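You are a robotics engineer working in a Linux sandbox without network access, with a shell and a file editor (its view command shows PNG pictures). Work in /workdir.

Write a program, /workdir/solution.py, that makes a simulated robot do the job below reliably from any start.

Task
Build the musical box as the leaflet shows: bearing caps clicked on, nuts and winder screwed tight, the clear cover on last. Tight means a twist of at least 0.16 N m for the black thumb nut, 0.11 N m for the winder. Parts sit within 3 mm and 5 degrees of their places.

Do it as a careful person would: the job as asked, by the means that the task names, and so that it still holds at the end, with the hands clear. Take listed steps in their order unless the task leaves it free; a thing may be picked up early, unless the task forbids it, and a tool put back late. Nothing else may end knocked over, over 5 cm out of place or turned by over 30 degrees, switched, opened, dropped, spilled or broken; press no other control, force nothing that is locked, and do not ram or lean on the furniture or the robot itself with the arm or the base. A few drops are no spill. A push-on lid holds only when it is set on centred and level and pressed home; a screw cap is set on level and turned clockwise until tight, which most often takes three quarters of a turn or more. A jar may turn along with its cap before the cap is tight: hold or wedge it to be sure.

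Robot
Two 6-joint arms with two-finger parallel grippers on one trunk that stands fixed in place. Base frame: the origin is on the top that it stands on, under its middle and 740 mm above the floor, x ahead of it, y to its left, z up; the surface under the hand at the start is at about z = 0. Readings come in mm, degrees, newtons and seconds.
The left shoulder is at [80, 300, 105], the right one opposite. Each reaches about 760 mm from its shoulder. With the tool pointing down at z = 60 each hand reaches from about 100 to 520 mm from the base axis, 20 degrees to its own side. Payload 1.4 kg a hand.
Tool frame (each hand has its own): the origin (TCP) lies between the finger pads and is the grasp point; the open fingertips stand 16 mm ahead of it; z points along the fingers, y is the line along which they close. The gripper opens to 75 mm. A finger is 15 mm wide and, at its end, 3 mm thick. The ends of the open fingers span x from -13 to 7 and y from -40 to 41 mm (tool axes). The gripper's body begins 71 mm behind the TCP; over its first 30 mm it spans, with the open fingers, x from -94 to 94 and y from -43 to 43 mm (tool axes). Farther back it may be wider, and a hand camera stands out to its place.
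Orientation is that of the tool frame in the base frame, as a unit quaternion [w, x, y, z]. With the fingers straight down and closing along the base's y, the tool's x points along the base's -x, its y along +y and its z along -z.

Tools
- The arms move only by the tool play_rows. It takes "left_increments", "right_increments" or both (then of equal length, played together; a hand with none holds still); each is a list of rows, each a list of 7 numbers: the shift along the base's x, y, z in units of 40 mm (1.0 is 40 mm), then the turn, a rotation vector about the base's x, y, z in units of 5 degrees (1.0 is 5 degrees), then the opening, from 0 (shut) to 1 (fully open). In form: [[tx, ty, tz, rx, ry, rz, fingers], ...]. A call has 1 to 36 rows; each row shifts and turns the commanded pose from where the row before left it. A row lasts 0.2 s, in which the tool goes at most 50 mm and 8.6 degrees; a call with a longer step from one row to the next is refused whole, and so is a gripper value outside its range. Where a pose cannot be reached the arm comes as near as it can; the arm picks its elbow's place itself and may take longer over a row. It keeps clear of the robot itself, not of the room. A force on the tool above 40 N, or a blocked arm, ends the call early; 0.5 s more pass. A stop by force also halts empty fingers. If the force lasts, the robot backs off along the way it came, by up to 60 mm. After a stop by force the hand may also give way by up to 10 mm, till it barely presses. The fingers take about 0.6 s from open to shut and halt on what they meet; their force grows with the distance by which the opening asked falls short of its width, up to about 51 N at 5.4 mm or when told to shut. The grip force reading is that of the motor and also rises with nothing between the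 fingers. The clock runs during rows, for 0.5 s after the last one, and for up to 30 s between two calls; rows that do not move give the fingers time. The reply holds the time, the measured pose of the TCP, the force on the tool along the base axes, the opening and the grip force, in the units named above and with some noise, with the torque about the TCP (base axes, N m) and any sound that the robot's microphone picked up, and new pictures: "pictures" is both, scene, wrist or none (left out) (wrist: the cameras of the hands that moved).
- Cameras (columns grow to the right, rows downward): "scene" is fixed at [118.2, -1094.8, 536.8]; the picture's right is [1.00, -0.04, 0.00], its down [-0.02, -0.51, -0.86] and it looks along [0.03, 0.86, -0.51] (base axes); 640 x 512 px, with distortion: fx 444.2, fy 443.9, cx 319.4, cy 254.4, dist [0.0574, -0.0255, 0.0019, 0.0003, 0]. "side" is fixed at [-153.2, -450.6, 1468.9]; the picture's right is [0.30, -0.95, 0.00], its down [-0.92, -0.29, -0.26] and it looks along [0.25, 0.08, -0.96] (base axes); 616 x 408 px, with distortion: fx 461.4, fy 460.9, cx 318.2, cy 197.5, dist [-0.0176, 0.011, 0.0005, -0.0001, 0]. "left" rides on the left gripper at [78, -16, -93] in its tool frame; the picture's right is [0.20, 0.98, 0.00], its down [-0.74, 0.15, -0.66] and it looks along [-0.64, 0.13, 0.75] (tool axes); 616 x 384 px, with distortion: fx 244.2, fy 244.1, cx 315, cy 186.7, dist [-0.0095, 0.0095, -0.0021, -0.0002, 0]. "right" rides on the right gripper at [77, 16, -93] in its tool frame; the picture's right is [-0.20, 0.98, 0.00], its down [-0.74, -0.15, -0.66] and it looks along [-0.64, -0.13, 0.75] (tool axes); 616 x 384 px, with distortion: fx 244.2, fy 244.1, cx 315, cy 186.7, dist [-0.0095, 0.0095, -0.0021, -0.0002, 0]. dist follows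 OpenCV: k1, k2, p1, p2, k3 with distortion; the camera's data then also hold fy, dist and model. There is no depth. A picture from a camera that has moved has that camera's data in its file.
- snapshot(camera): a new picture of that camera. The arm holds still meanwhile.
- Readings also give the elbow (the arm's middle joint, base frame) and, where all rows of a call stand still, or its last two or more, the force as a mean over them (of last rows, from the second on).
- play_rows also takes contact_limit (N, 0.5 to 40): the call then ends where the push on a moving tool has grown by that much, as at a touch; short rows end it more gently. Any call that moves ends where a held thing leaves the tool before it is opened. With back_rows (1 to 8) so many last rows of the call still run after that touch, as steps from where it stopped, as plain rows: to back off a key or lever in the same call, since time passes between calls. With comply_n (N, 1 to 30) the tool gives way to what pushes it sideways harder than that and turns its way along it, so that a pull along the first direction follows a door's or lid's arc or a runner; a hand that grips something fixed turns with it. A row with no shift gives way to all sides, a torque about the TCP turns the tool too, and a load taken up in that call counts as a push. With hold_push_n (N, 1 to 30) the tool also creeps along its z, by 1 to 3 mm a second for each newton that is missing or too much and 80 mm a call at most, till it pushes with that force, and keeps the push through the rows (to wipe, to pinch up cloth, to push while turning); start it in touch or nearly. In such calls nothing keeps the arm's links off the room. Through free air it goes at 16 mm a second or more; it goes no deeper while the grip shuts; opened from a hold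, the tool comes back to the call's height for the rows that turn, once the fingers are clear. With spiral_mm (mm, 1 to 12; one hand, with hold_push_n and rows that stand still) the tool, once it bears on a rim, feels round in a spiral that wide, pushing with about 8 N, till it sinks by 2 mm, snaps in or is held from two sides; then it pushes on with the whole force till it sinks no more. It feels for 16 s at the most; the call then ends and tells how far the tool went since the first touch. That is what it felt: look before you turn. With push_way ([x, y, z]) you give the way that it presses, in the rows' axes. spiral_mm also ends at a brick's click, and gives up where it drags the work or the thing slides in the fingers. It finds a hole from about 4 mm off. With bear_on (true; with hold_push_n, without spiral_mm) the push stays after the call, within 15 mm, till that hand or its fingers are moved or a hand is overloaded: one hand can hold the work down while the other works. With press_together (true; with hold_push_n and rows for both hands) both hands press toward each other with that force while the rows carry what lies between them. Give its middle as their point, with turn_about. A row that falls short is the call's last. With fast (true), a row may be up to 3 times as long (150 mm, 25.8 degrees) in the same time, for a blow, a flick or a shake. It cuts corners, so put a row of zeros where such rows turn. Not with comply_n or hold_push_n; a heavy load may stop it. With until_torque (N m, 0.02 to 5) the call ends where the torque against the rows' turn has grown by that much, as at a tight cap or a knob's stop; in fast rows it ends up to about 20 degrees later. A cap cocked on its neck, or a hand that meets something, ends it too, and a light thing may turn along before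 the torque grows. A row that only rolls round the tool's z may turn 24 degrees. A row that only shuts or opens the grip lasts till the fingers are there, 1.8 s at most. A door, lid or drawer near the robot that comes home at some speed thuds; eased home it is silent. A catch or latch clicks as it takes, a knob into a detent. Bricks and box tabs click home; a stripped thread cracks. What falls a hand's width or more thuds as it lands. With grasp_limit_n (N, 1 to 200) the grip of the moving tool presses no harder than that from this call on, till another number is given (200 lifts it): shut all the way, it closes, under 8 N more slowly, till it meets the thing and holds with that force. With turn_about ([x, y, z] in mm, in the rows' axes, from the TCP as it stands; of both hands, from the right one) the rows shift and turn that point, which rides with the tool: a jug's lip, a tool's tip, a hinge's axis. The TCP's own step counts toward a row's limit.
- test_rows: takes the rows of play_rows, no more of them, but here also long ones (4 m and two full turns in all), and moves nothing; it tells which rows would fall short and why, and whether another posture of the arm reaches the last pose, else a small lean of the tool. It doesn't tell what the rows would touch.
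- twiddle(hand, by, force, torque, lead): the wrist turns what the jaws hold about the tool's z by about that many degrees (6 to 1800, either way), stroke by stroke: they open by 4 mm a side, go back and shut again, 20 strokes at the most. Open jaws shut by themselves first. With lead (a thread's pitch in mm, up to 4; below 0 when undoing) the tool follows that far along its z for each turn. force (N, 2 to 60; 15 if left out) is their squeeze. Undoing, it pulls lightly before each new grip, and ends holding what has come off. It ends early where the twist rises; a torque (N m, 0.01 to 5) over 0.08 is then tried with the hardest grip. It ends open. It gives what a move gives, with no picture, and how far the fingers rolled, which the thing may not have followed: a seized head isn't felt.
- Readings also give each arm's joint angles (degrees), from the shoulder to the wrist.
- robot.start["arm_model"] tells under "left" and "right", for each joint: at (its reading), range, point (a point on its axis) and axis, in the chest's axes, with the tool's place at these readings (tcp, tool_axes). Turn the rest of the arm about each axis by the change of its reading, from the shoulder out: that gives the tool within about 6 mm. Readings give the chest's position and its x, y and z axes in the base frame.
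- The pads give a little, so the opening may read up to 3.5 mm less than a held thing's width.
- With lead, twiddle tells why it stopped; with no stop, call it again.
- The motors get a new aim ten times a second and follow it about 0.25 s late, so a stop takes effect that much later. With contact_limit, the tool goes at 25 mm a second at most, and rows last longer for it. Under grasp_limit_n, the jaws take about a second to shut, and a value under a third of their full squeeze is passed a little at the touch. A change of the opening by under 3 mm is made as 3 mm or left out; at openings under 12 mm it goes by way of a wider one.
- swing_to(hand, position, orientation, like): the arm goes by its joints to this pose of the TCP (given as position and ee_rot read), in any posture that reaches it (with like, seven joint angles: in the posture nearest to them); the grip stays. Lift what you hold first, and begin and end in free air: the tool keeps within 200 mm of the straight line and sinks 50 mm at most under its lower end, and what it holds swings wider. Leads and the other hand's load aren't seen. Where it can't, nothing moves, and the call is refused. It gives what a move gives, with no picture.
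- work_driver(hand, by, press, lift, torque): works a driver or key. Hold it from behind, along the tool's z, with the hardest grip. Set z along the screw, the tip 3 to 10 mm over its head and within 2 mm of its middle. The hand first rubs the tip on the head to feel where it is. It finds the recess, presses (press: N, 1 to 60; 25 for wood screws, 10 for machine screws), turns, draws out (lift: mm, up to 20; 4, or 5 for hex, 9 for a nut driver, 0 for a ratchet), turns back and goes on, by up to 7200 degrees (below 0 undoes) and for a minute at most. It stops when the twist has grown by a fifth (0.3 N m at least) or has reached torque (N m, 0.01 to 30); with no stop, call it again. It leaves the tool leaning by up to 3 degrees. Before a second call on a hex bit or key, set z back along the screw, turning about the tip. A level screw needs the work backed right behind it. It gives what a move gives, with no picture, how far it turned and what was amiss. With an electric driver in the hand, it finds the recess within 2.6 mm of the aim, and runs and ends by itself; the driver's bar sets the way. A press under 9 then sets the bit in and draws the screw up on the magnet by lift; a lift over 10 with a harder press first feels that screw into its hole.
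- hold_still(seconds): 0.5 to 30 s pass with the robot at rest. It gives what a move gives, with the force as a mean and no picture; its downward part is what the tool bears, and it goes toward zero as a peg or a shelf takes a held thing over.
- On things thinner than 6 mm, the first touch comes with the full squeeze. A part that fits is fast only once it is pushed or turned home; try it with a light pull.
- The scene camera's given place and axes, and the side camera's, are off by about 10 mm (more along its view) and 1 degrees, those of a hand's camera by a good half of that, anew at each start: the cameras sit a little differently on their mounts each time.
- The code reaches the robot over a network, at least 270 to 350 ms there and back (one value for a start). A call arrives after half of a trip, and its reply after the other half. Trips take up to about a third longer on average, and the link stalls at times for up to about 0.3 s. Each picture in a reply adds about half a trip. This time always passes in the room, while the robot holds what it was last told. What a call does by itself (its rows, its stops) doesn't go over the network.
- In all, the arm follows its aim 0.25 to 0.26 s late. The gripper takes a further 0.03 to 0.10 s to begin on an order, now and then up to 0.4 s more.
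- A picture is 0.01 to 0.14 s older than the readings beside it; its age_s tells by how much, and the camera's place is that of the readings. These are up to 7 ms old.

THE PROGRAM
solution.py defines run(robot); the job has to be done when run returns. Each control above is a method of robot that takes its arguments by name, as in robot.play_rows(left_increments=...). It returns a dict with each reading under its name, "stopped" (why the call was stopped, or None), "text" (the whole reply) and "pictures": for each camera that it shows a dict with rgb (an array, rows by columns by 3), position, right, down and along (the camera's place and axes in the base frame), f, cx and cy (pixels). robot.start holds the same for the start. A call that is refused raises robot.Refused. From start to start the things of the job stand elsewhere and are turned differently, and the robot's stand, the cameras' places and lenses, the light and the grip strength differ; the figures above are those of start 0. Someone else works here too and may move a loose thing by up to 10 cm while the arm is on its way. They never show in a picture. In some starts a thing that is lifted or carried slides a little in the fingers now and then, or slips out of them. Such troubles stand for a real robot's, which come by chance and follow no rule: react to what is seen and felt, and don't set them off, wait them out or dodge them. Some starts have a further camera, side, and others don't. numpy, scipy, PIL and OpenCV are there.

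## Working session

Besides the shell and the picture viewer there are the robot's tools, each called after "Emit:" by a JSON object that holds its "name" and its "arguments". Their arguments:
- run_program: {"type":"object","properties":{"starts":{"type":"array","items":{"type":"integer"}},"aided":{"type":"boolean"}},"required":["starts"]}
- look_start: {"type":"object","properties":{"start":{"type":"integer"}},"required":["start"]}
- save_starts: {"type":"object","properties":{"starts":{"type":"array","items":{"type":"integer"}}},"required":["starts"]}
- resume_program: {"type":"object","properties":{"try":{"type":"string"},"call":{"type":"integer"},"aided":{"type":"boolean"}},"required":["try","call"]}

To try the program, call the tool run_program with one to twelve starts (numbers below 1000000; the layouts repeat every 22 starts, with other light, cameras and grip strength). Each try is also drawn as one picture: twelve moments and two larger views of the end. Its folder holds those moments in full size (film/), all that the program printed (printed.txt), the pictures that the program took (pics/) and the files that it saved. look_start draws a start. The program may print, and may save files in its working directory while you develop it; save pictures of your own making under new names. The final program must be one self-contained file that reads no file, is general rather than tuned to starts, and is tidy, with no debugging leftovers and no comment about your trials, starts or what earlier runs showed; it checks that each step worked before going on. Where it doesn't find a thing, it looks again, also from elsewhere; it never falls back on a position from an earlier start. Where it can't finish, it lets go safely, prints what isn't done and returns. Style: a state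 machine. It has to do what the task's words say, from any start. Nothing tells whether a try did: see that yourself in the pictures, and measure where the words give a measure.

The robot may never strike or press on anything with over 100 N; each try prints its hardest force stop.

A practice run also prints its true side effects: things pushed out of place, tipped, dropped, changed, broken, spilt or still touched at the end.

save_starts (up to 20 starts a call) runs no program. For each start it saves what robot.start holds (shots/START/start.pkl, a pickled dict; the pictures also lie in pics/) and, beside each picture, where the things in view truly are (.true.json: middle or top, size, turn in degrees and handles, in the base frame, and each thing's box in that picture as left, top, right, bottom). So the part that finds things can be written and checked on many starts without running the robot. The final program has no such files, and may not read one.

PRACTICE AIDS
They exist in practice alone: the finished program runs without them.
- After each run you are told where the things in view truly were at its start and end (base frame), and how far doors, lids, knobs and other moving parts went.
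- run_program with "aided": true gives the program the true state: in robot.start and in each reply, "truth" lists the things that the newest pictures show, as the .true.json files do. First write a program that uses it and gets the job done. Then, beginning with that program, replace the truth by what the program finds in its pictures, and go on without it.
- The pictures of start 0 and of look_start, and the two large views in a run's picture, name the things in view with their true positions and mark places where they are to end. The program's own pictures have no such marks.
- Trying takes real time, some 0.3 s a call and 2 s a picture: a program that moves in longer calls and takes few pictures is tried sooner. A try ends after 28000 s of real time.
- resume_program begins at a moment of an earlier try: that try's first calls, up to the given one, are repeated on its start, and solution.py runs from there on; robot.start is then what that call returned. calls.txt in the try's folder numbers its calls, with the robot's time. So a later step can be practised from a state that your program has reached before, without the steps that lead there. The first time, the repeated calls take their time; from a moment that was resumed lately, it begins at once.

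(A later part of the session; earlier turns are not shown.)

```bash
cd /workdir; cat dev.json; wc -l src/*.py; cat src/g_plan.py
```

```text
{}
   164 src/a_geom.py
    99 src/b_shape.py
   217 src/c_models.py
   287 src/d_vision.py
   227 src/e_belief.py
   157 src/f_arm.py
   483 src/g_plan.py
   386 src/h_find.py
   124 src/i_eyes.py
   320 src/j_hands.py
   339 src/k_job.py
  2803 total


# ---------------------------------------------------------------- keeping clear of things

HOVER, BEHIND_POLE = 30.0, 95.0
HAND_CORNERS = np.vstack([PALM.corners, CAMERA.corners])
SILHOUETTE = np.pad(np.vstack([FINGER_END, FINGER_ROOT, HAND_CORNERS]), ((0, 0), (0, 1)), constant_values=1)
POLE = Shape([("", rod(56, 0, 45)), ("", rod(43, 45, 75)), ("", np.vstack([rod(22, 75, 76, 15), rod(22, 699, 700, -229)]))], step=10)
PILLAR = Shape([("", rod(54, 0, 70)), ("", slab(38, 101, 0, 20))], step=10)
NEIGHBOURS = Shape([("", box(-95, 260, 200, 520, 0, 75))], step=10)


def polar(azimuth, reach, height, pitch=4.0):
    """The posture with the tool that far from the arm's column; azimuths count towards the other arm."""
    return joints_for(pose(facing(azimuth, pitch), (*(COLUMN[:2] + reach * about(2, azimuth)[:2, 0]), height)), 1)


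TUCKED, PARKED = polar(0, 210, 175), polar(-55, 200, 170)


def separation(shape, T, other, place, least=30.0):
    """About how far two placed shapes are apart, up to least; negative if they overlap."""
    if np.linalg.norm(apply(T, shape.centre) - apply(place, other.centre)) < shape.radius + other.radius + least:
        for a, b, relative in ((shape, other, inv(place) @ T), (other, shape, inv(T) @ place)):
            points, margin = apply(relative, a.probes), max(least, 0)
            points = points[((points > b.bounds[0] - margin) & (points < b.bounds[1] + margin)).all(1)]
            if len(points):
                least = min(least, float(b.distance(points).min()))
    return least


class Bulk:
    """The room that an arm takes up with its tool at T: solids for the hand and its load, balls for the links."""

    RADII = np.array([46, 40, 34, 34, 38] + [45] * 6 + [29] * 7 + [38], float)
    WRIST, UPPER_ARM = slice(0, 5), slice(11, 19)

    def __init__(self, arm, T, gap, load=None, q=None):
        self.arm, self.T = arm, T
        self.solids = [(*solid, margin) for solid, margin in zip(hand_at(T, gap), (0, 0, 2, 2))]
        if load is not None:
            self.solids.append((load.shape, T @ load.T, 0))
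        frames = links(joints_for(T, arm.side) if q is None else q, arm.side)
        shoulder, elbow, bend, wrist = (frame[:3, 3] for frame in frames[1:5])
        self.centres = np.array([apply(frames[6], (-44, 0, -115)), wrist, *apply(frames[4], [(-55, 0, 0), (55, 0, 0)]), (wrist + bend) / 2,
                                 *np.linspace(bend, elbow, 6), *np.linspace(elbow, shoulder, 9)[1:-1], apply(frames[0], (13, 0, 0))])

    def height(self):
        return min(lowest(T, shape.corners)[2] for shape, T, _ in self.solids)

    def from_shape(self, shape, place, least):
        if lowest(-place, shape.corners)[2] < least + 3 - (self.centres[:11, 2] - self.RADII[:11]).min():
            least = min(least, float((shape.distance(apply(inv(place), self.centres[:11])) - self.RADII[:11]).min()) - 3)
        for solid, T, margin in self.solids:
            least = separation(solid, T, shape, place, least + margin) - margin
        return least

    def from_balls(self, centres, radii, links_):
        least = (np.linalg.norm(self.centres[links_, None] - centres, axis=2) - self.RADII[links_, None] - radii).min()
        return min(least, *[(shape.distance(apply(inv(T), centres)) - radii).min() for shape, T, _ in self.solids])

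    def clearance(self, obstacles, other=None, least=25.0):
        """The room that is left to the obstacles, to the arm's own upper part and to the other arm, up to least."""
        least = min(least, self.from_balls(self.centres[self.UPPER_ARM], self.RADII[self.UPPER_ARM], self.WRIST))
        if other is not None:
            least = min(least, self.from_balls(other.centres, self.RADII, slice(None)) - 5)
            obstacles = obstacles + [(shape, T) for shape, T, _ in other.solids]
        for shape, place in obstacles:
            least = self.from_shape(shape, place, least)
        return least


def joint_distance(a, b):
    return np.abs((b - a) * (1, 1, 1, 0.6, 0.6, 0.3)).max()


class Room:
    """What the arms have to keep clear of, and ways around it.

    mishaps are tool poses at which something went wrong; margin is the room that open fingers must have."""

    def __init__(self, belief, arms, table):
        self.belief, self.arms, self.table, self.mishaps, self.margin = belief, arms, table, [], 1.0
        self.trunk = [(POLE, np.eye(4))] + [(PILLAR, arm.foot) for arm in arms]
        self.fixtures = list(self.trunk)

    def other(self, arm):
        return self.arms[self.arms[0] is arm]

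    def obstacles(self, but=None):
        return self.fixtures + [(body.shape, self.belief.where(body)) for body in self.belief.placed(but) if body.holder is None]

    def distance(self, points, but=None):
        """How far each of some points is from the table and all that is known to be on it; negative inside."""
        least = np.array(points[:, 2])
        for shape, T in self.obstacles(but):
            own = apply(inv(T), points)
            near = np.nonzero(((own > shape.bounds[0] - least[:, None]) & (own < shape.bounds[1] + least[:, None])).all(1))[0]
            for index in np.array_split(near, 1 + len(near) // 4000):
                least[index] = np.minimum(least[index], shape.distance(own[index]))
        return least

    def ground(self, points, but=None):
        """How high the things reach that lie under each of some points; 0 over bare table."""
        drops = [shape.depths(apply(inv(T), points), -T[2:3, :3], glass=True).min(1) for shape, T in self.obstacles(but)]
        return np.maximum(0, points[:, 2] - np.min(drops, 0))

    def mishaps_at(self, arm, T):
        return sum(who is arm and max(np.divide(apart(T, there), (20, 14))) < 1 for who, there in self.mishaps)

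    def freedom(self, arm, tools):
        return leeway(self.belief.rough_readings(arm, tools))

    def strain(self, arm, low, high):
        """How awkward it is for an arm to bring its tool from each of some high poses to a low one; infinite if it can't."""
        q, above = (self.belief.rough_readings(arm, tools) for tools in (low, high))
        from_other = np.linalg.norm((low - self.other(arm).foot)[:, :2, 3], axis=1)
        cramped = np.maximum(0, q[:, 0] - BEHIND_POLE) / 4 + np.maximum(0, 140 - from_other) / 3
        tight = 350 / np.maximum(np.minimum(slack(q), slack(above) + 2), 3) ** 2
        return np.where(np.minimum(leeway(q), leeway(above) + 2) > 6, tight + cramped + 6 * (1 + low[:, 2, 2]), np.inf)

    def bulk(self, arm, q):
        return Bulk(arm, self.belief.tool(arm, q), max(arm.gap, arm.opening), arm.load, q)

    @staticmethod
    def parked(arm):
        return Bulk(arm, arm.reading_at(PARKED), FULL_GAP)

    def near_body(self, arm, T):
        """Whether the arm comes so near the rest of the robot that only the robot can tell if it may."""
        return Bulk(arm, T, arm.gap).clearance(self.trunk, self.parked(self.other(arm)), 32) < 32

    def may_reach(self, arm, T):
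        """Whether the robot lets the tool come down to T."""
        low, high = (self.belief.rough_readings(arm, raised(T, height)) for height in (-3, HOVER))
        if min(leeway(low), leeway(high)) < 0 or not self.near_body(arm, T):
            return True
        answer = arm.rehearse(arm.readings_through([np.r_[high[0], TUCKED[1:]], high]) + [arm.reading_at(low)])
        return "last pose" not in answer or "other arm" in answer and not self.other(arm).at(PARKED)

    def way(self, arm, goal):
        """Postures that lead to the goal (joint readings) in free air."""
        obstacles, other = self.obstacles(), self.bulk(self.other(arm), self.other(arm).joints)

        def room_at(q):
            bulk = self.bulk(arm, q)
            return min(bulk.height() - 20, bulk.clearance(obstacles, other))

        def detours(q):
            reach = max(200.0, np.linalg.norm(arm.reading_at(q)[:2, 3] - arm.foot[:2, 3]))
            up = [q - (0, math.degrees(height / reach), 0, 0, 0, 0) for height in (40, 100)]
            tucked = np.r_[q[0], TUCKED[1:5], q[5]]
            return [[], up[:1], up[1:], [tucked], [up[0], tucked]]

        def length(corners):
            return sum(joint_distance(a, b) + 3 for a, b in zip(corners, corners[1:]))

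        def ease(a, b):
            """1 if there is plenty of room all the way from a to b, below 0 if there is too little."""
            key = (*a, *b)
            if key not in legs:
                legs[key] = 1.0 if leeway(b) > 0.5 else -1.0
                for q in np.linspace(a, b, 3 + int(joint_distance(a, b) / 2.5)):
                    if legs[key] >= 0:
                        needed, wanted = (min(most, *[room - less + rise * joint_distance(q, end) for end, room in ends])
                                          for most, less, rise in ((5, 5, 0.4), (18, 1, 1)))
                        legs[key] = min(legs[key], (room_at(q) - needed) / (wanted - needed))
            return legs[key]

        legs, ends = {}, [(q, room_at(q)) for q in (arm.joints, goal)]
        outs, backs, random = detours(arm.joints) + [[arm.came_by]], detours(goal), np.random.default_rng(0)
        ways = sorted(([arm.joints, *out, *back[::-1], goal] for out in outs for back in backs), key=length)
        for out in [*outs[:3]] * 10 + [[arm.joints + random.uniform(-15, 15, 6)] for _ in range(30)]:
            via = polar((arm.joints[0] + goal[0]) / 2 + random.uniform(-40, 40), random.uniform(200, 340), random.uniform(150, 260), 20)
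            ways.append([arm.joints, *out, np.r_[via[:5], random.uniform(-100, 100)], *backs[random.integers(3)], goal])
        rated = []
        for corners in ways:
            rated.append(1.0)
            for a, b in zip(corners, corners[1:]):
                rated[-1] = min(rated[-1], ease(a, b)) if rated[-1] >= 0 else rated[-1]
            if rated[-1] > max([0, *rated[:-1]]) and "would meet" in arm.rehearse(arm.readings_through(corners[1:])):
                rated[-1] = -1
            if max(rated) >= (1 if len(rated) < 30 else 0.7 if len(rated) < 60 else 0.3):
                break
        if max(rated) <= 0:
            raise Setback("no free way for the arm")
        return ways[int(np.argmax(rated))][1:]

    def viewpoint(self, arm, point, place, roll=0.0, earlier=(), body=None):
        """A free pose of the tool that has a point of some body at a place (x, z) before it, in plain sight of its camera; or None.

        The wrist's roll should be near the given one, and the line of sight unlike those from some earlier eyes."""
        (x, z), aims = place, np.array([pose(facing(yaw, pitch), point) for yaw in range(0, 360, 10) for pitch in (5, 15, 25, 35)])
        places = [(x, 0, z), (x, 0, 0.7 * z), (x, 0, 1.4 * z), (x - 0.4 * z, 0.55 * z + 40, 0.8 * z), (x - 0.4 * z, -0.55 * z - 40, 0.8 * z)]
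        tools = np.vstack([aims @ shift(*np.negative(place)) for place in places])
        q, eyes = self.belief.rough_readings(arm, tools), (tools @ arm.mount)[:, :3, 3]
        costs = np.abs(q[:, 5] - roll) / 20 + 15 * (1 + tools[:, 2, 2]) + np.repeat((0, 4, 4, 7, 7), len(aims))
        costs[(leeway(q) < 8) | (q[:, 0] > BEHIND_POLE)] = np.inf
        for eye in earlier:
            costs += 14 * np.exp(-np.square(unit(eyes - point) - unit(eye - point)).sum(1) / 0.25)
        obstacles, around, best = self.obstacles(), point + slab(6, 6, 3, 9), (np.inf, None)
        for i in np.argsort(costs)[:300]:
            if costs[i] < best[0] and not self.near_body(arm, tools[i]) and Bulk(arm, tools[i], FULL_GAP, arm.load).clearance(obstacles) > 12:
                hidden = np.any([shape.hides(apply(inv(T), around), apply(inv(T), eyes[i]), 0) for shape, T in self.obstacles(body)], 0).mean()
                best = min(best, (costs[i] + 8 * hidden + 8 * self.mishaps_at(arm, tools[i]), tools[i]), key=lambda option: option[0])
        return best[1]

    def stroke(self, body, axis):
        """The arm and grip that can roll farthest round a part on an upright axis, and between which yaws."""
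        obstacles, best = self.obstacles(body), (0, None)
        for grip in (grip for grip in KINDS[body.name].grips if grip.fitting):
            tools = np.array([axis @ turn(2, yaw) @ grip.tool for yaw in range(0, 360, 5)])
            for arm in self.arms:
                free = np.minimum(self.freedom(arm, tools), self.freedom(arm, raised(tools, HOVER)) + 4) > 8
                if free.sum() - 8 * grip.cost > best[0]:
                    free = [ok and Bulk(arm, T, grip.opening).clearance(obstacles, least=3) > 2 for ok, T in zip(free, tools)] * 2
                    count, first = max((free[i:].index(False), i) for i in range(len(tools)))
                    if count - 8 * grip.cost > best[0]:
                        best = (count - 8 * grip.cost, (arm, grip, 5 * first, 5 * (first + count - 1)))
        if best[1] is None:
            raise Setback("no hand can turn it")
        return best[1]


# ---------------------------------------------------------------- routes: which hand takes a part how, and where it sets it down

LEG_COST, MIDDLE, STAND_OFF, MOST_SLANT, SHOVE = 12.0, (190, -40), 45.0, 0.55, 40.0
PINCH_LEANS = [(0, 0), (15, 0), (30, 0), (44, 0), (40, 6), (-15, 0), (-28, 0), (-28, -6), (-35, -3), (-35, -7), (-39, -7)]


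class Leg:
    """One pick and put: the part, turned by twin, is taken with the grip, let go at release and comes to lie at rest."""

    def __init__(self, arm, grip, twin, last=False, release=None, rest=None):
        self.arm, self.grip, self.twin, self.last, self.release, self.rest = arm, grip, twin, last, release, rest


class Holds:
    """What it costs each arm to hold a part at each of some poses, with each grip, in each of the part's twin turns.

    What the hand would run into is only worked out for those holds that come into question."""

    def __init__(self, room, obstacles, twins, grips, poses, hovers, gaps):
        self.room, self.obstacles, self.gaps, self.checked = room, obstacles, gaps, set()
        self.parked = [room.parked(arm) for arm in room.arms]
        self.tools = np.array(poses)[:, None, None] @ (np.array(twins) @ np.array([grip.tool for grip in grips])[:, None])
        self.costs = np.full((2, *self.tools.shape[:3]), np.inf)
        usable = (self.tools[..., 2, 2] < -0.4) & (np.abs(self.tools[..., 2, 1]) < MOST_SLANT)
        usable[usable] = (self.tools[usable][:, 2] @ SILHOUETTE.T).min(1) > -0.6
        low, high = self.tools[usable], self.tools[usable]
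        high[:, 2, 3] += np.broadcast_to(np.reshape(hovers, (-1, 1, 1)), usable.shape)[usable]
        for arm, costs in zip(room.arms, self.costs):
            costs[usable] = room.strain(arm, low, high)

    def confirm(self, a, m, g, least):
        """Looks closely at the cheapest twin turns of a hold. Tells if its cost stands."""
        arm, costs = self.room.arms[a], self.costs[a, m, g]
        before = costs.min()
        while costs.min() < np.inf and (a, m, g, int(np.argmin(costs))) not in self.checked:
            s = int(np.argmin(costs))
            self.checked.add((a, m, g, s))
            T = self.tools[m, g, s]
            bulk = Bulk(arm, T, self.gaps[g])
            room = bulk.clearance(self.obstacles, self.parked[1 - a], least + 4) if bulk.height() > -0.6 else -99
            costs[s] += np.inf if room < least else 1.5 * (least + 4 - room) + 8 * self.room.mishaps_at(arm, T)
        return costs.min() < before + 0.3

    def allowed(self, a, m, g):
        """Tells if the robot itself allows the cheapest twin turn of a hold."""
        s = np.argmin(self.costs[a, m, g])
        if not self.room.may_reach(self.room.arms[a], self.tools[m, g, s]):
            self.costs[a, m, g, s] = np.inf
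        return self.costs[a, m, g, s] < np.inf

    def cheapest(self, least):
        """Arm, pose, grip and twin turn of each hold that has some least room, the cheapest first."""
        while self.costs.min() < np.inf:
            a, m, g, s = np.unravel_index(np.argmin(self.costs), self.costs.shape)
            if self.confirm(a, m, g, least) and np.argmin(self.costs[a, m, g]) == s and self.allowed(a, m, g):
                yield self.room.arms[a], m, g, s
                self.costs[a, m, g, s] = np.inf


def picks(room, body, twins, grips):
    """The free ways to take a body where it lies, the cheapest first."""
    if grips:
        take = Holds(room, room.obstacles(body), twins, grips, [room.belief.where(body)], HOVER, [grip.opening for grip in grips])
        take.costs += np.array([grip.cost for grip in grips])[:, None]
        yield from (Leg(arm, grips[g], twins[s]) for arm, _, g, s in take.cheapest(room.margin))


def pinches(room, body):
    """The grips with which two fingers get at a body as it lies, whichever way up and in whatever tight spot."""
    kind, own, lines, grips = KINDS[body.name], [(body.shape, body.T)], set(), []
    near = [other for other in room.obstacles(body) if separation(*own[0], *other, 60) < 60]

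    def clear(T, gap, things, least):
        return all(separation(*finger, *thing, least) >= least for finger in hand_at(T, gap)[:3] for thing in things)

    def best_pinch(T, point, width):
        """The deepest grip on a point that the fingers have room for, at T or a little farther out."""
        out, floor = way_out(T), np.clip(point[2] - 2.5, 0.3, 1.5)
        for lift, finger_room in itertools.product((0, 2.5, 5), (FINGER_ROOM, FINGER_ROOM / 2)):
            opening = min(FULL_GAP, width + 2 * finger_room)
            rise = max(lift, max(floor - lowest(T, fingertips(opening))[2], 2 - lowest(T, HAND_CORNERS)[2]) / out[2])
            way = [shift(*(rise + back) * out) @ T for back in (0, 7, 14)]
            if (FINGER_SHAPES[1].distance([apply(inv(way[0]), point) + Y])[0] < 0 and clear(way[0], width + 2, own, 0)
                    and all(clear(there, opening, own, 1.5) and clear(there, opening, near, room.margin) for there in way)):
                cost = 0.7 * np.linalg.norm(apply(way[0], PAD) - point) + FINGER_ROOM - finger_room + 8 * abs(T[2, 1]) + angle_between(T[:3, 2], -out) / 20
                return [Grip(inv(body.T) @ way[0], width, cost, False, opening - 2 * FINGER_ROOM)]
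        return []

    for (middle, direction, width), twin, sign in itertools.product(kind.pinches, kind.twins, (1, -1)):
        point, y = apply(body.T @ twin, middle), sign * (body.T @ twin)[:3, :3] @ direction
        line = tuple(np.rint(np.r_[twin @ (*middle, 1), 50 * sign * twin[:3, :3] @ direction]))
        if abs(y[2]) < MOST_SLANT and line not in lines:
            lines.add(line)
            down = unit(y * y[2] - Z)
            for pitch, aside in PINCH_LEANS:
                T = pose(np.c_[np.cross(y, down), y, down], point) @ shift(aside) @ turn(1, -pitch) @ shift(*-PAD)
                grips += best_pinch(T, point, width)
    return grips


def leaning(shape, rest, lean):
    T = turn(0, lean) @ rest
    return raised(T, -lowest(T, shape.corners)[2]) if lean else rest


def relays(room, body, rests):
    """Poses at which a body may be let go on free table, each with the pose in which it comes to lie."""
    table, found = room.table, []
    free = table.room(room.obstacles(body))
    spots = table.points[(free.flat > 16) & (table.points[:, 0] > 80)]
    yaws = [0] if len(KINDS[body.name].twins) == len(ROUND) and abs(rests[0][0][2, 2]) > 0.99 else range(0, 360, 20)
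    corners = apply(rests[0][0], body.shape.corners)
    footprint = np.linspace(corners.min(0), corners.max(0), 6)
    footprint = np.array([(x, y, 0) for x in footprint[:, 0] for y in footprint[:, 1]])
    margins = np.array([table.at(free, spots[:, None] + footprint @ about(2, yaw).T).min(1) for yaw in yaws]).T
    costs = np.linalg.norm(spots[:, :2] - MIDDLE, axis=1) - 4 * np.minimum(margins.max(1), 40)
    costs[margins.max(1) < 10] = np.inf
    for _ in range(16):
        if costs.min(initial=np.inf) < np.inf:
            i = np.argmin(costs)
            costs[np.linalg.norm(spots - spots[i], axis=1) < 50] = np.inf
            found += [(flat(*spots[i, :2], 2.5, yaw) @ leaning(body.shape, rest, lean), flat(*spots[i], yaw) @ rest)
                      for rest, leans in rests for lean in leans for yaw, margin in zip(yaws, margins[i]) if margin > 10]
    return found


def way_down(room, body):
    """The leg that puts a held body on free table: the right way up if it can, else as it would lie, else as it hangs."""
    arm, kind = body.holder, KINDS[body.name]
    held = Grip(inv(body.T), arm.grasp.width)
    hanging = raised(pose(DOWN), -lowest(pose(DOWN), np.vstack([apply(body.T, body.shape.corners), FINGER_END]))[2]) @ body.T
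    for lie in (*kind.lies, hanging):
        stations = relays(room, body, [(lie, [0])])
        if stations:
            put = Holds(room, room.obstacles(body), kind.twins, [held], [release for release, _ in stations], HOVER, [held.width + 11])
            put.costs[1 - room.arms.index(arm)] = np.inf
            for _, m, _, s in put.cheapest(3):
                return Leg(arm, held, np.eye(4), False, *(T @ kind.twins[s] for T in stations[m]))
    raise Setback("there is no place to put it down")


class Route:
    """The cheapest chain of picks and puts that takes a part to its seat, by way of free spots on the table if need be.

    A hand may fail to reach both ends, or to turn the part as far as it has to be turned. odd are further grips for the first pick."""

    def __init__(self, room, body, step, odd=()):
        self.room, self.body, self.step, self.kind, self.odd = room, body, step, KINDS[body.name], odd
        self.obstacles, self.here = room.obstacles(body), len(step.seats)
        seats = [room.belief.base.T @ seat for seat in step.seats]
        self.stations = [(raised(seat, step.drop), seat) for seat in seats] + [(body.T, body.T)]
        self.legs = self.solve(2 * LEG_COST)
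        if not self.legs:
            self.stations += relays(room, body, self.kind.rests)
            self.legs = self.solve(1e6)

    def solve(self, most):
        """Legs that cost no more than most, if there are any."""
        here, arms, twins, count, holder = self.here, self.room.arms, self.kind.twins, len(self.stations), self.body.holder
        usual, releases, rests = len(self.kind.grips), *zip(*self.stations)
        grips = [*self.kind.grips, *self.odd, *([Grip(inv(self.body.T), holder.grasp.width, 0, holder.grasp.fitting)] if holder else [])]
        hovers = np.where(np.arange(count) < here, self.step.over - self.step.drop, HOVER)
        put = Holds(self.room, self.obstacles, twins, grips, releases, hovers, [grip.width + 5 for grip in grips])
        take = Holds(self.room, self.obstacles, twins, grips, rests, HOVER, [grip.opening for grip in grips])
        take.costs += np.array([grip.cost for grip in grips])[:, None] + LEG_COST
        take.costs[:, here + 1:, usual:] = take.costs[:, here, usual:, 1:] = np.inf
        put.costs += np.array([angle_between(a[2, :3], b[2, :3]) / 5 for a, b in self.stations])[:, None, None]
        put.costs[:, :here, [not grip.fitting for grip in grips]] = put.costs[:, here] = np.inf
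        for _ in range(600):
            takes, puts = take.costs.min(3), put.costs.min(3)
            to_go = np.where(np.arange(count) < here, 0, np.inf)
            for _ in range(4):
                holding = (puts + to_go[:, None]).min(1)
                to_go[here:] = (takes + holding[:, None]).min((0, 2))[here:]
            hold = (arms.index(holder), len(grips) - 1) if holder else None
            if (holding[hold] + LEG_COST if hold else to_go[here]) > most:
                break
            m, sound, legs, used = here, True, [], []
            while m >= here and len(legs) < 5:
                a, g = hold or np.unravel_index(np.argmin(takes[:, m] + holding), holding.shape)
                end = int(np.argmin(puts[a, :, g] + to_go))
                sound &= (bool(hold) or take.confirm(a, m, g, self.room.margin)) & put.confirm(a, end, g, self.room.margin + (-1 if end < here else 3))
                legs.append(Leg(arms[a], grips[g], twins[np.argmin(take.costs[a, m, g])], end < here,
                                *(T @ twins[np.argmin(put.costs[a, end, g])] for T in self.stations[end])))
                used += [(put, a, end, g)] + ([] if hold else [(take, a, m, g)])
                m, hold = end, None
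            if sound and all(holds.allowed(*index) for holds, *index in used):
                return legs
        return []


def meeting(room, giver, body, held):
    """The leg with which the other hand takes a part over from the giver, who has it in some odd grip; or None.

    The part is passed at the leg's release."""
    taker, kind, random = room.other(giver), KINDS[body.name], np.random.default_rng(0)
    tools = np.tile(np.eye(4), (6000, 1, 1))
    angles = random.uniform((-20, -100, -180), (130, 0, 180), (len(tools), 3)) * (taker.side, 1, 1)
    tools[:, :3, :3] = Rotation.from_euler("ZYZ", angles, degrees=True).as_matrix() @ DOWN
    tools[:, :3, 3] = random.uniform((180, -90, 130), (340, 90, 260), (len(tools), 3))
    free = np.minimum(room.freedom(taker, tools), room.freedom(taker, tools @ shift(z=-STAND_OFF)))
    tools, free, options, obstacles = tools[free > 12], free[free > 12], [], room.obstacles(body)
    giving = hand_at(held.tool, held.width) + hand_at(held.tool, held.width + 7)[:2]
    for grip, twin in itertools.product(kind.grips, kind.twins):
        taking = (solid for gap in (grip.width, grip.opening) for back in (0, 12) for solid in hand_at(twin @ grip.tool @ shift(z=-back), gap))
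        if all(separation(*a, *b, 1.5) >= 1.5 for a, b in itertools.product(taking, giving)):
            given = tools @ inv(twin @ grip.tool) @ held.tool
            both = np.minimum(free, np.minimum(room.freedom(giver, given), room.freedom(giver, given @ shift(z=-STAND_OFF))))
            costs = 60 / np.maximum(both, 1) + 3 * (tools @ taker.mount)[:, 2, 2] + tools[:, 2, 3] / 80 + grip.cost + 4 * (not grip.fitting)
            options += [(costs[i], tools[i], given[i], grip, twin) for i in np.argsort(costs)[:25] if both[i] > 12]
    for _, T, given, grip, twin in sorted(options, key=lambda option: option[0])[:300]:
        giving, taking = Bulk(giver, given, held.width + 7), Bulk(taker, T, grip.opening)
        if (min(giving.height(), taking.height()) > 50 and min(giving.clearance(obstacles), taking.clearance(obstacles)) > 20
                and taking.clearance([], giving) > -1 and not room.mishaps_at(taker, T) + room.mishaps_at(giver, given)):
            return Leg(taker, grip, twin, release=given @ inv(held.tool))
    return None


def first_pick(room, body, step):
    """The leg, if any, with which a lying part is best picked up: on a route, else for the other hand, else to be laid elsewhere."""
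    legs = Route(room, body, step).legs
    odd = [] if legs else list(itertools.islice(picks(room, body, HALF[:1], pinches(room, body)), 40))
    legs = legs or odd and Route(room, body, step, [leg.grip for leg in odd]).legs
    return next(itertools.chain(legs, (leg for leg in odd[:16] if meeting(room, leg.arm, body, leg.grip)), odd), None)


def shove(room, body):
    """The arm, and the poses between which its shut fingers slide a body that no hand can take to a roomier spot; or None.

    They push it from behind, or else bear on its top."""
    middle, obstacles, options = apply(body.T, body.shape.centre) * (1, 1, 0), room.obstacles(body), []
    leans = itertools.product(range(0, 360, 15), (-15, 0, 15, 30), (-42, -21, 0, 21, 42))
    tools = np.array([pose(R, -lowest(pose(R), fingertips(0))) for R in (facing(yaw, pitch) @ about(0, roll) for yaw, pitch, roll in leans)])

    def room_at(move):
        return min(separation(body.shape, shift(*move) @ body.T, *other, SHOVE) for other in obstacles)

    def clear(arm, T, things):
        bulk = Bulk(arm, T, 0)
        return bulk.height() > -0.6 and bulk.clearance(things, room.parked(room.other(arm)), 2) > 1

    for way in (about(2, yaw)[:, 0] for yaw in range(0, 360, 20)):
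        end = middle + SHOVE * way
        if min(room_at(distance * way) for distance in np.linspace(8, SHOVE, 4)) > min(room_at(0 * way), 2) - 1:
            behind = ((middle - apply(body.T, body.shape.probes)) @ way).max()
            worth = room_at(SHOVE * way) / 2 - np.linalg.norm(end[:2] - MIDDLE) / 8
            for back, lead, cost in ((behind + 8, 8, 0), (0.3 * behind, 3, 6)):
                point = middle - back * way
                starts = shift(*point[:2], room.ground(np.array([point + 200 * Z]))[0]) @ tools
                ends = shift(*(SHOVE + lead) * way) @ starts
                for arm in room.arms:
                    costs = cost - worth + np.maximum(*(room.strain(arm, low, raised(low, HOVER)) for low in (starts, ends)))
                    options += [(costs[i], arm, starts[i], ends[i]) for i in np.nonzero(costs < np.inf)[0]]
    options = [(cost + 8 * room.mishaps_at(arm, start), arm, start, end) for cost, arm, start, end in options]
    for _, arm, start, end in sorted(options, key=lambda option: option[0]):
        if (clear(arm, raised(start, 2.5), room.obstacles()) and all(clear(arm, between(start, end, share), obstacles) for share in (0, 0.3, 0.6, 1))
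                and room.may_reach(arm, start)):
            return arm, start, end
    return None
```

```bash
cd /workdir; cat src/j_hands.py
```

```text
# ---------------------------------------------------------------- handling

TOUCH, CLICK_FORCES, SNUG, PROUD = 5.0, (14, 25, 37), 0.08, 1.2


class Hands:
    """What the two arms can do with the parts. aim is the arm and the tool's pose of the latest attempt."""

    def __init__(self, belief, eyes, room):
        self.belief, self.eyes, self.room, self.aim, self.hindered = belief, eyes, room, None, False

    def move(self, arm, posture, **options):
        arm.follow(self.room.way(arm, posture), **options)

    def park(self, arm):
        if not arm.at(PARKED):
            self.move(arm, PARKED, rest=0)

    def travel(self, arm, T, alone=True):
        """Takes the tool to T through free air. Returns the picture from there."""
        if alone:
            self.park(self.room.other(arm))
        posture = self.belief.reading_for(arm, T)
        if leeway(posture) < 1:
            raise Shortfall("the arm does not reach there")
        self.move(arm, posture, look=True)
        return self.eyes.look(arm)

    def look_at(self, point, place, body, earlier):
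        """One more picture of a point of a body, from elsewhere than the earlier ones, if it can by the arm that is at work."""
        eyes = [self.belief.camera(picture)[:3, 3] for picture in earlier]
        for arm in sorted(self.room.arms, key=lambda arm: -np.abs(arm.joints - PARKED).max()):
            T = self.room.viewpoint(arm, point, place, 0, eyes, body)
            if T is not None:
                self.aim = (arm, T)
                return self.travel(arm, T)
        return None

    def creep(self, arm, T):
        """Takes the tool straight on to T, where nothing should be in the way. Returns the picture from there."""
        arm.glide(T, 5, contact_limit=TOUCH + 3, look=True)
        return self.eyes.look(arm)

    def lift(self, arm, height=HOVER):
        with contextlib.suppress(Shortfall):
            arm.glide(raised(arm.tool, height), look=True)
        return self.eyes.look(arm)

    @staticmethod
    def align(arm, T, tolerance):
        """Works the joints' friction off, till the pads are in line with T."""
        for _ in range(3):
            if np.linalg.norm(apply(inv(T) @ arm.tool, PAD)[:2] - PAD[:2]) > tolerance:
                arm.probe(T, 5, contact_limit=3 * TOUCH)

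    def close_on(self, arm, body, leg):
        """Shuts the fingers; they draw the body into their middle, and leave it its other offsets."""
        off = twist_of(inv(arm.tool) @ self.belief.where(body) @ leg.twin @ leg.grip.tool)
        arm.grip(0)
        if not arm.holds(leg.grip.width):
            raise Setback("the fingers did not close on it")
        self.belief.put(body, twist(off * (1, 0, 1, 0, 1, 0)) @ inv(leg.grip.tool), IN_HAND, arm)
        arm.load, arm.grasp = body, leg.grip

    @staticmethod
    def let_go(arm, by=7.0):
        arm.load = None
        arm.grip(arm.gap + by, rest=2)

    def take(self, body, leg):
        arm, eyes = leg.arm, self.eyes

        def at(height):
            T = body.T @ leg.twin @ leg.grip.tool
            return shift(*height * way_out(T)) @ T

        self.aim, arm.opening = (arm, at(0)), leg.grip.opening
        picture = self.travel(arm, at(HOVER))
        self.belief.loosen(body, ON_TABLE)
        eyes.watch(picture, body)
        eyes.see_around(picture, apply(at(0), PAD), 70, body)
        if Bulk(arm, at(0), arm.opening).clearance(self.room.obstacles(body)) < self.room.margin - 1.5:
            raise Setback("there is no room for the fingers")
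        tips = apply(at(0), fingertips(arm.opening))
        floor = tips[:, 2].min()
        above = min(HOVER - 8, apply(body.T, body.shape.corners)[:, 2].max() + 5 - floor)
        arm.glide(at(above), look=True)
        eyes.watch_again(arm, body)
        try:
            self.align(arm, at(above - 1), 1.2)
            if floor < 4.5 and not self.room.ground(tips, body).any():
                self.feel_table(arm, at(-floor - 7))
                eyes.watch_again(arm, body)
            if arm.probe(at(0), 5, contact_limit=TOUCH) and arm.tool[2, 3] > at(2.5)[2, 3]:
                raise Setback("the fingers met something on their way down")
            for _ in range(2):
                if arm.tool[2, 3] < at(-1.2)[2, 3]:
                    arm.probe(at(0), 5)
            self.close_on(arm, body, leg)
        except Setback:
            self.belief.lose(body)
            raise
        eyes.see_load(self.lift(arm, HOVER if floor < 25 else 1.5 * HOVER), body)

    def feel_table(self, arm, T):
        touched = arm.probe(T, 4, contact_limit=TOUCH, look=True)
        tip = lowest(arm.tool, fingertips(arm.gap))
        if touched and tip[2] > 5:
            raise Setback("the fingers met something on their way down")
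        if touched:
            self.belief.feel(arm, tip, 0)

    def set_down(self, body, leg):
        """Puts the held body on the table. If it touches too early at two places running, it hangs lower than is believed."""
        arm, belief = body.holder, self.belief

        def at(height):
            return raised(leg.release @ inv(body.T), height)

        self.aim = (arm, at(0))
        if self.eyes.see_load(self.travel(arm, at(20)), body) and not self.hindered:
            arm.glide(at(4), 10)
        arm.probe(at(-8), 2, contact_limit=TOUCH - 1)
        off = belief.where(body)[:3, 3] - leg.release[:3, 3]
        self.hindered = off[2] > 3 and not self.hindered
        if self.hindered:
            raise Setback("something is in the way of putting it down")
        belief.put(body, shift(*off[:2]) @ leg.rest, ON_TABLE)
        self.let_go(arm, 11)
        self.eyes.watch(self.lift(arm), body)

    def slide(self, body, arm, start, end):
        """Slides a body over the table with the shut fingers. Where it comes to lie has to be seen."""
        self.aim, arm.opening, planned = (arm, start), 0.0, inv(body.T) @ start
        self.eyes.see_around(self.travel(arm, raised(start, HOVER)), start[:3, 3], 70, None)
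        start, way = body.T @ planned, end[:3, 3] - start[:3, 3]
        self.belief.lose(body)
        self.align(arm, raised(start, 12), 1.2)
        arm.probe(raised(start, -6), 3, contact_limit=TOUCH)
        if arm.tool[2, 3] > start[2, 3] + 8:
            raise Setback("the fingers met something on their way down")
        body.last += way
        arm.probe(shift(*way) @ arm.tool, 2.5, hold_push_n=TOUCH - 1, push_way=[0, 0, -1])
        self.lift(arm)

    def hand_over(self, body, leg):
        giver, taker, belief = body.holder, leg.arm, self.belief

        def at(back):
            return belief.where(body) @ leg.twin @ leg.grip.tool @ shift(z=-back)

        self.aim = (giver, leg.release @ inv(body.T))
        self.eyes.see_load(self.travel(*self.aim), body)
        taker.opening = leg.grip.opening
        picture = self.travel(taker, at(STAND_OFF), alone=False)
        held = body.T
        try:
            belief.loosen(body, variance(*[1.5] * 6))
            self.eyes.see_lying(picture, body)
            self.eyes.see_lying(self.creep(taker, at(18)), body)
            self.align(taker, at(16), 0.8)
            taker.glide(at(0), 4, contact_limit=TOUCH)
            self.close_on(taker, body, leg)
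        except Setback:
            belief.put(body, held, IN_HAND, giver)
            taker.grip(leg.grip.opening)
            taker.glide(taker.tool @ shift(z=-STAND_OFF))
            raise
        self.let_go(giver)
        giver.glide(giver.tool @ shift(z=-STAND_OFF))
        self.park(giver)
        self.eyes.see_load(self.eyes.look(taker), body)

    def insert(self, body, step, leg):
        """Brings the held body down into its place and lets it go there."""
        arm, belief, eyes = body.holder, self.belief, self.eyes
        seat = inv(belief.base.T) @ leg.rest

        def at(height, x=0.0, y=step.beside):
            return belief.base.T @ shift(x, y + step.slant * height, height) @ seat @ inv(body.T)

        def off():
            return (inv(belief.base.T) @ belief.where(body) - seat)[:3, 3]

        def room_at(height):
            return Bulk(arm, at(height), arm.gap + 5).clearance(self.room.obstacles(), least=2)

        def check(picture):
            return np.array([eyes.see_load(picture, body), eyes.see_base(picture)])

        def sink(height):
            """Goes straight down. Tells if the part was caught before that height."""
            return arm.probe(raised(arm.tool, height - off()[2]), 2.5, contact_limit=TOUCH + 1) and off()[2] > max(height + 2.2, enough)

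        self.aim, enough = (arm, at(step.drop)), step.drop + 2.6
        belief.loosen(belief.base, NUDGED)
        seen = check(self.travel(arm, at(step.over)))
        if room_at(step.drop) < self.room.margin - 2.5:
            raise Setback("the hand has no room there")
        self.align(arm, at(step.over - 1), 1.2)
        load_seen, base_seen = seen | check(self.creep(arm, at(step.entry + 5)))
        if not load_seen:
            arm.grasp = Grip(arm.grasp.tool, arm.grasp.width, fitting=False)
        if not (load_seen and base_seen):
            raise Setback("the way into its place is not to be seen")
        bottom = next((height for height in np.arange(step.drop) if room_at(height) > 0.5), step.drop)
        bottom = bottom if bottom > 6 else -3
        inside = max(bottom, step.entry - 5)
        self.align(arm, at(step.entry + 3), 0.5)
        caught = arm.probe(at(inside), 2, contact_limit=TOUCH + 1) and off()[2] > inside + 2.2
        for x, width in ((1.5, 4), (-1.5, 4), (3, 5), (-3, 5)):
            if caught and step.clicks:
                above = max(step.entry, off()[2]) + 2
                arm.glide(at(above + 1, x), 4)
                self.align(arm, at(above, x), 0.6)
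            elif caught:
                arm.play(rest=2, hold_push_n=TOUCH + 1, spiral_mm=width, push_way=[0, 0, -1])
            caught = off()[2] > max(bottom, 0) + 1.5 and sink(bottom)
            if not caught:
                break
        astray = np.linalg.norm(off()[:2]) > (2.6 if step.clicks else 5)
        if off()[2] > enough or astray and not (step.thread or arm.clicks):
            raise Setback("it does not go in")
        if step.clicks:
            self.push_home(arm, step, CLICK_FORCES[:2])
        elif step.beside:
            arm.probe(at(off()[2], y=-step.beside), 1, contact_limit=2 * TOUCH)
        elif bottom < 0 and off()[2] > PROUD and not step.thread:
            arm.jiggle(2, 3)
        belief.seat(body, raised(seat, max(0, off()[2])) if step.thread or step.catches else seat)
        self.let_go(arm, 14 if astray else 7)
        if astray and step.thread:
            belief.loosen(belief.base, ON_TABLE)
            raise Setback("it went down beside its place, or took the base along")

    @staticmethod
    def push_home(arm, step, forces=CLICK_FORCES):
        """Pushes down harder and harder, till there is a click."""
        for force in forces:
            if not arm.clicks:
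                arm.probe(raised(arm.tool, -step.drop - 8 - force / 2), 2, contact_limit=force)

    def press(self, body, step):
        """Presses a part that stands proud down with the fingertips."""
        seen, seated = (apply(T, body.shape.corners)[:, 2].max() for T in (body.seat, step.seat))
        self.belief.seat(body, step.seat)
        leg = next(picks(self.room, body, KINDS[body.name].twins, KINDS[body.name].presses), None)
        if leg is None:
            raise Setback("no hand can press it down")
        arm = leg.arm

        def at(height):
            return raised(self.belief.where(body) @ leg.twin @ leg.grip.tool, height)

        self.aim, arm.opening, arm.clicks = (arm, at(0)), leg.grip.opening, 0
        self.eyes.see_base(self.travel(arm, at(HOVER)))
        arm.glide(at(seen - seated + 8))
        self.align(arm, at(seen - seated + 7), 0.8)
        arm.probe(at(-5), 2, contact_limit=TOUCH)
        if step.clicks:
            self.push_home(arm, step)
        else:
            arm.jiggle(2.5, 6)
        return arm

    def screw(self, body, step):
        """Turns a part down its thread, stroke by stroke, till two slow strokes in a row meet its full twist."""
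        belief, thread = self.belief, step.thread
        arm, grip, low, high = self.room.stroke(body, belief.base.T @ step.seat)
        height, yaw = body.seat[2, 3] - step.seat[2, 3], bearing(body.seat[:, 0])

        def at(turned, above):
            return raised(belief.base.T @ step.seat @ turn(2, turned) @ grip.tool, above)

        def swing(start, end, per_row, sinking):
            yaws = np.linspace(start, end, math.ceil(abs(end - start) / per_row + 1e-6) + 1)[1:]
            return [arm.reading_for(at(y, height - sinking * (0.5 + (start - y) / 360 * thread.pitch))) for y in yaws]

        yaw = high - (high - yaw) % thread.period
        self.aim, arm.opening = (arm, at(yaw, height)), grip.opening
        seen = self.eyes.see_base(self.travel(arm, at(yaw, height + HOVER)))
        if not self.eyes.see_base(self.creep(arm, at(yaw, height + 13))) | seen:
            raise Setback("the way to it is not to be seen")
        self.align(arm, at(yaw, height + 12), 0.8)
        arm.glide(at(yaw, height), 5, contact_limit=TOUCH)
        arm.grip(0)
        origin, stops = None, 0
        for _ in range(30):
            if not arm.holds(grip.width):
                raise Setback("the fingers did not close on it")
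            stroke = swing(yaw, max(low, yaw - 80), 2.5, True) if stops else swing(yaw, low, 7.5, True)
            stopped = arm.play(stroke, origin=origin, until_torque=thread.torque if stops else SNUG, then=grip.opening)
            reached = high + 20 - (high + 20 - bearing((inv(at(0, 0) @ inv(grip.tool)) @ arm.tool @ inv(grip.tool))[:, 0])) % 360
            height = max(-0.5, height - (yaw - reached) / 360 * thread.pitch)
            body.seat, stops = raised(step.seat @ turn(2, reached), height), stops + 1 if stopped else 0
            if stopped:
                arm.grip(grip.opening)
                if "torque" not in stopped:
                    raise Setback("the hand met something while turning it")
            if stops == 3:
                return arm
            yaw = high - (high - reached) % thread.period
            back = swing(reached, yaw, 22, False)
            if arm.play(back, 2, origin=None if stopped else stroke[-1], then=0, fast=True):
                raise Setback("the hand met something while turning back")
            origin = back[-1]
        raise Setback("it does not get tight")

    def back_off(self, arm):
        """Gets an arm clear after a setback; it keeps its load, and lets go of anything else."""
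        if arm.load is None and arm.opening == 0 and arm.gap > 1.5:
            self.let_go(arm, 12)
        heights = [height for height in (HOVER, HOVER / 2) if self.room.freedom(arm, raised(arm.tool, height)) > 2]
        if heights and (arm.tool[2, 3] < 125 or Bulk(arm, arm.tool, arm.gap, arm.load).clearance(self.room.obstacles()) < 15):
            with contextlib.suppress(Shortfall):
                arm.probe(raised(arm.tool, heights[0]), 8)
        elif arm.load is not None:
            arm.play()
```

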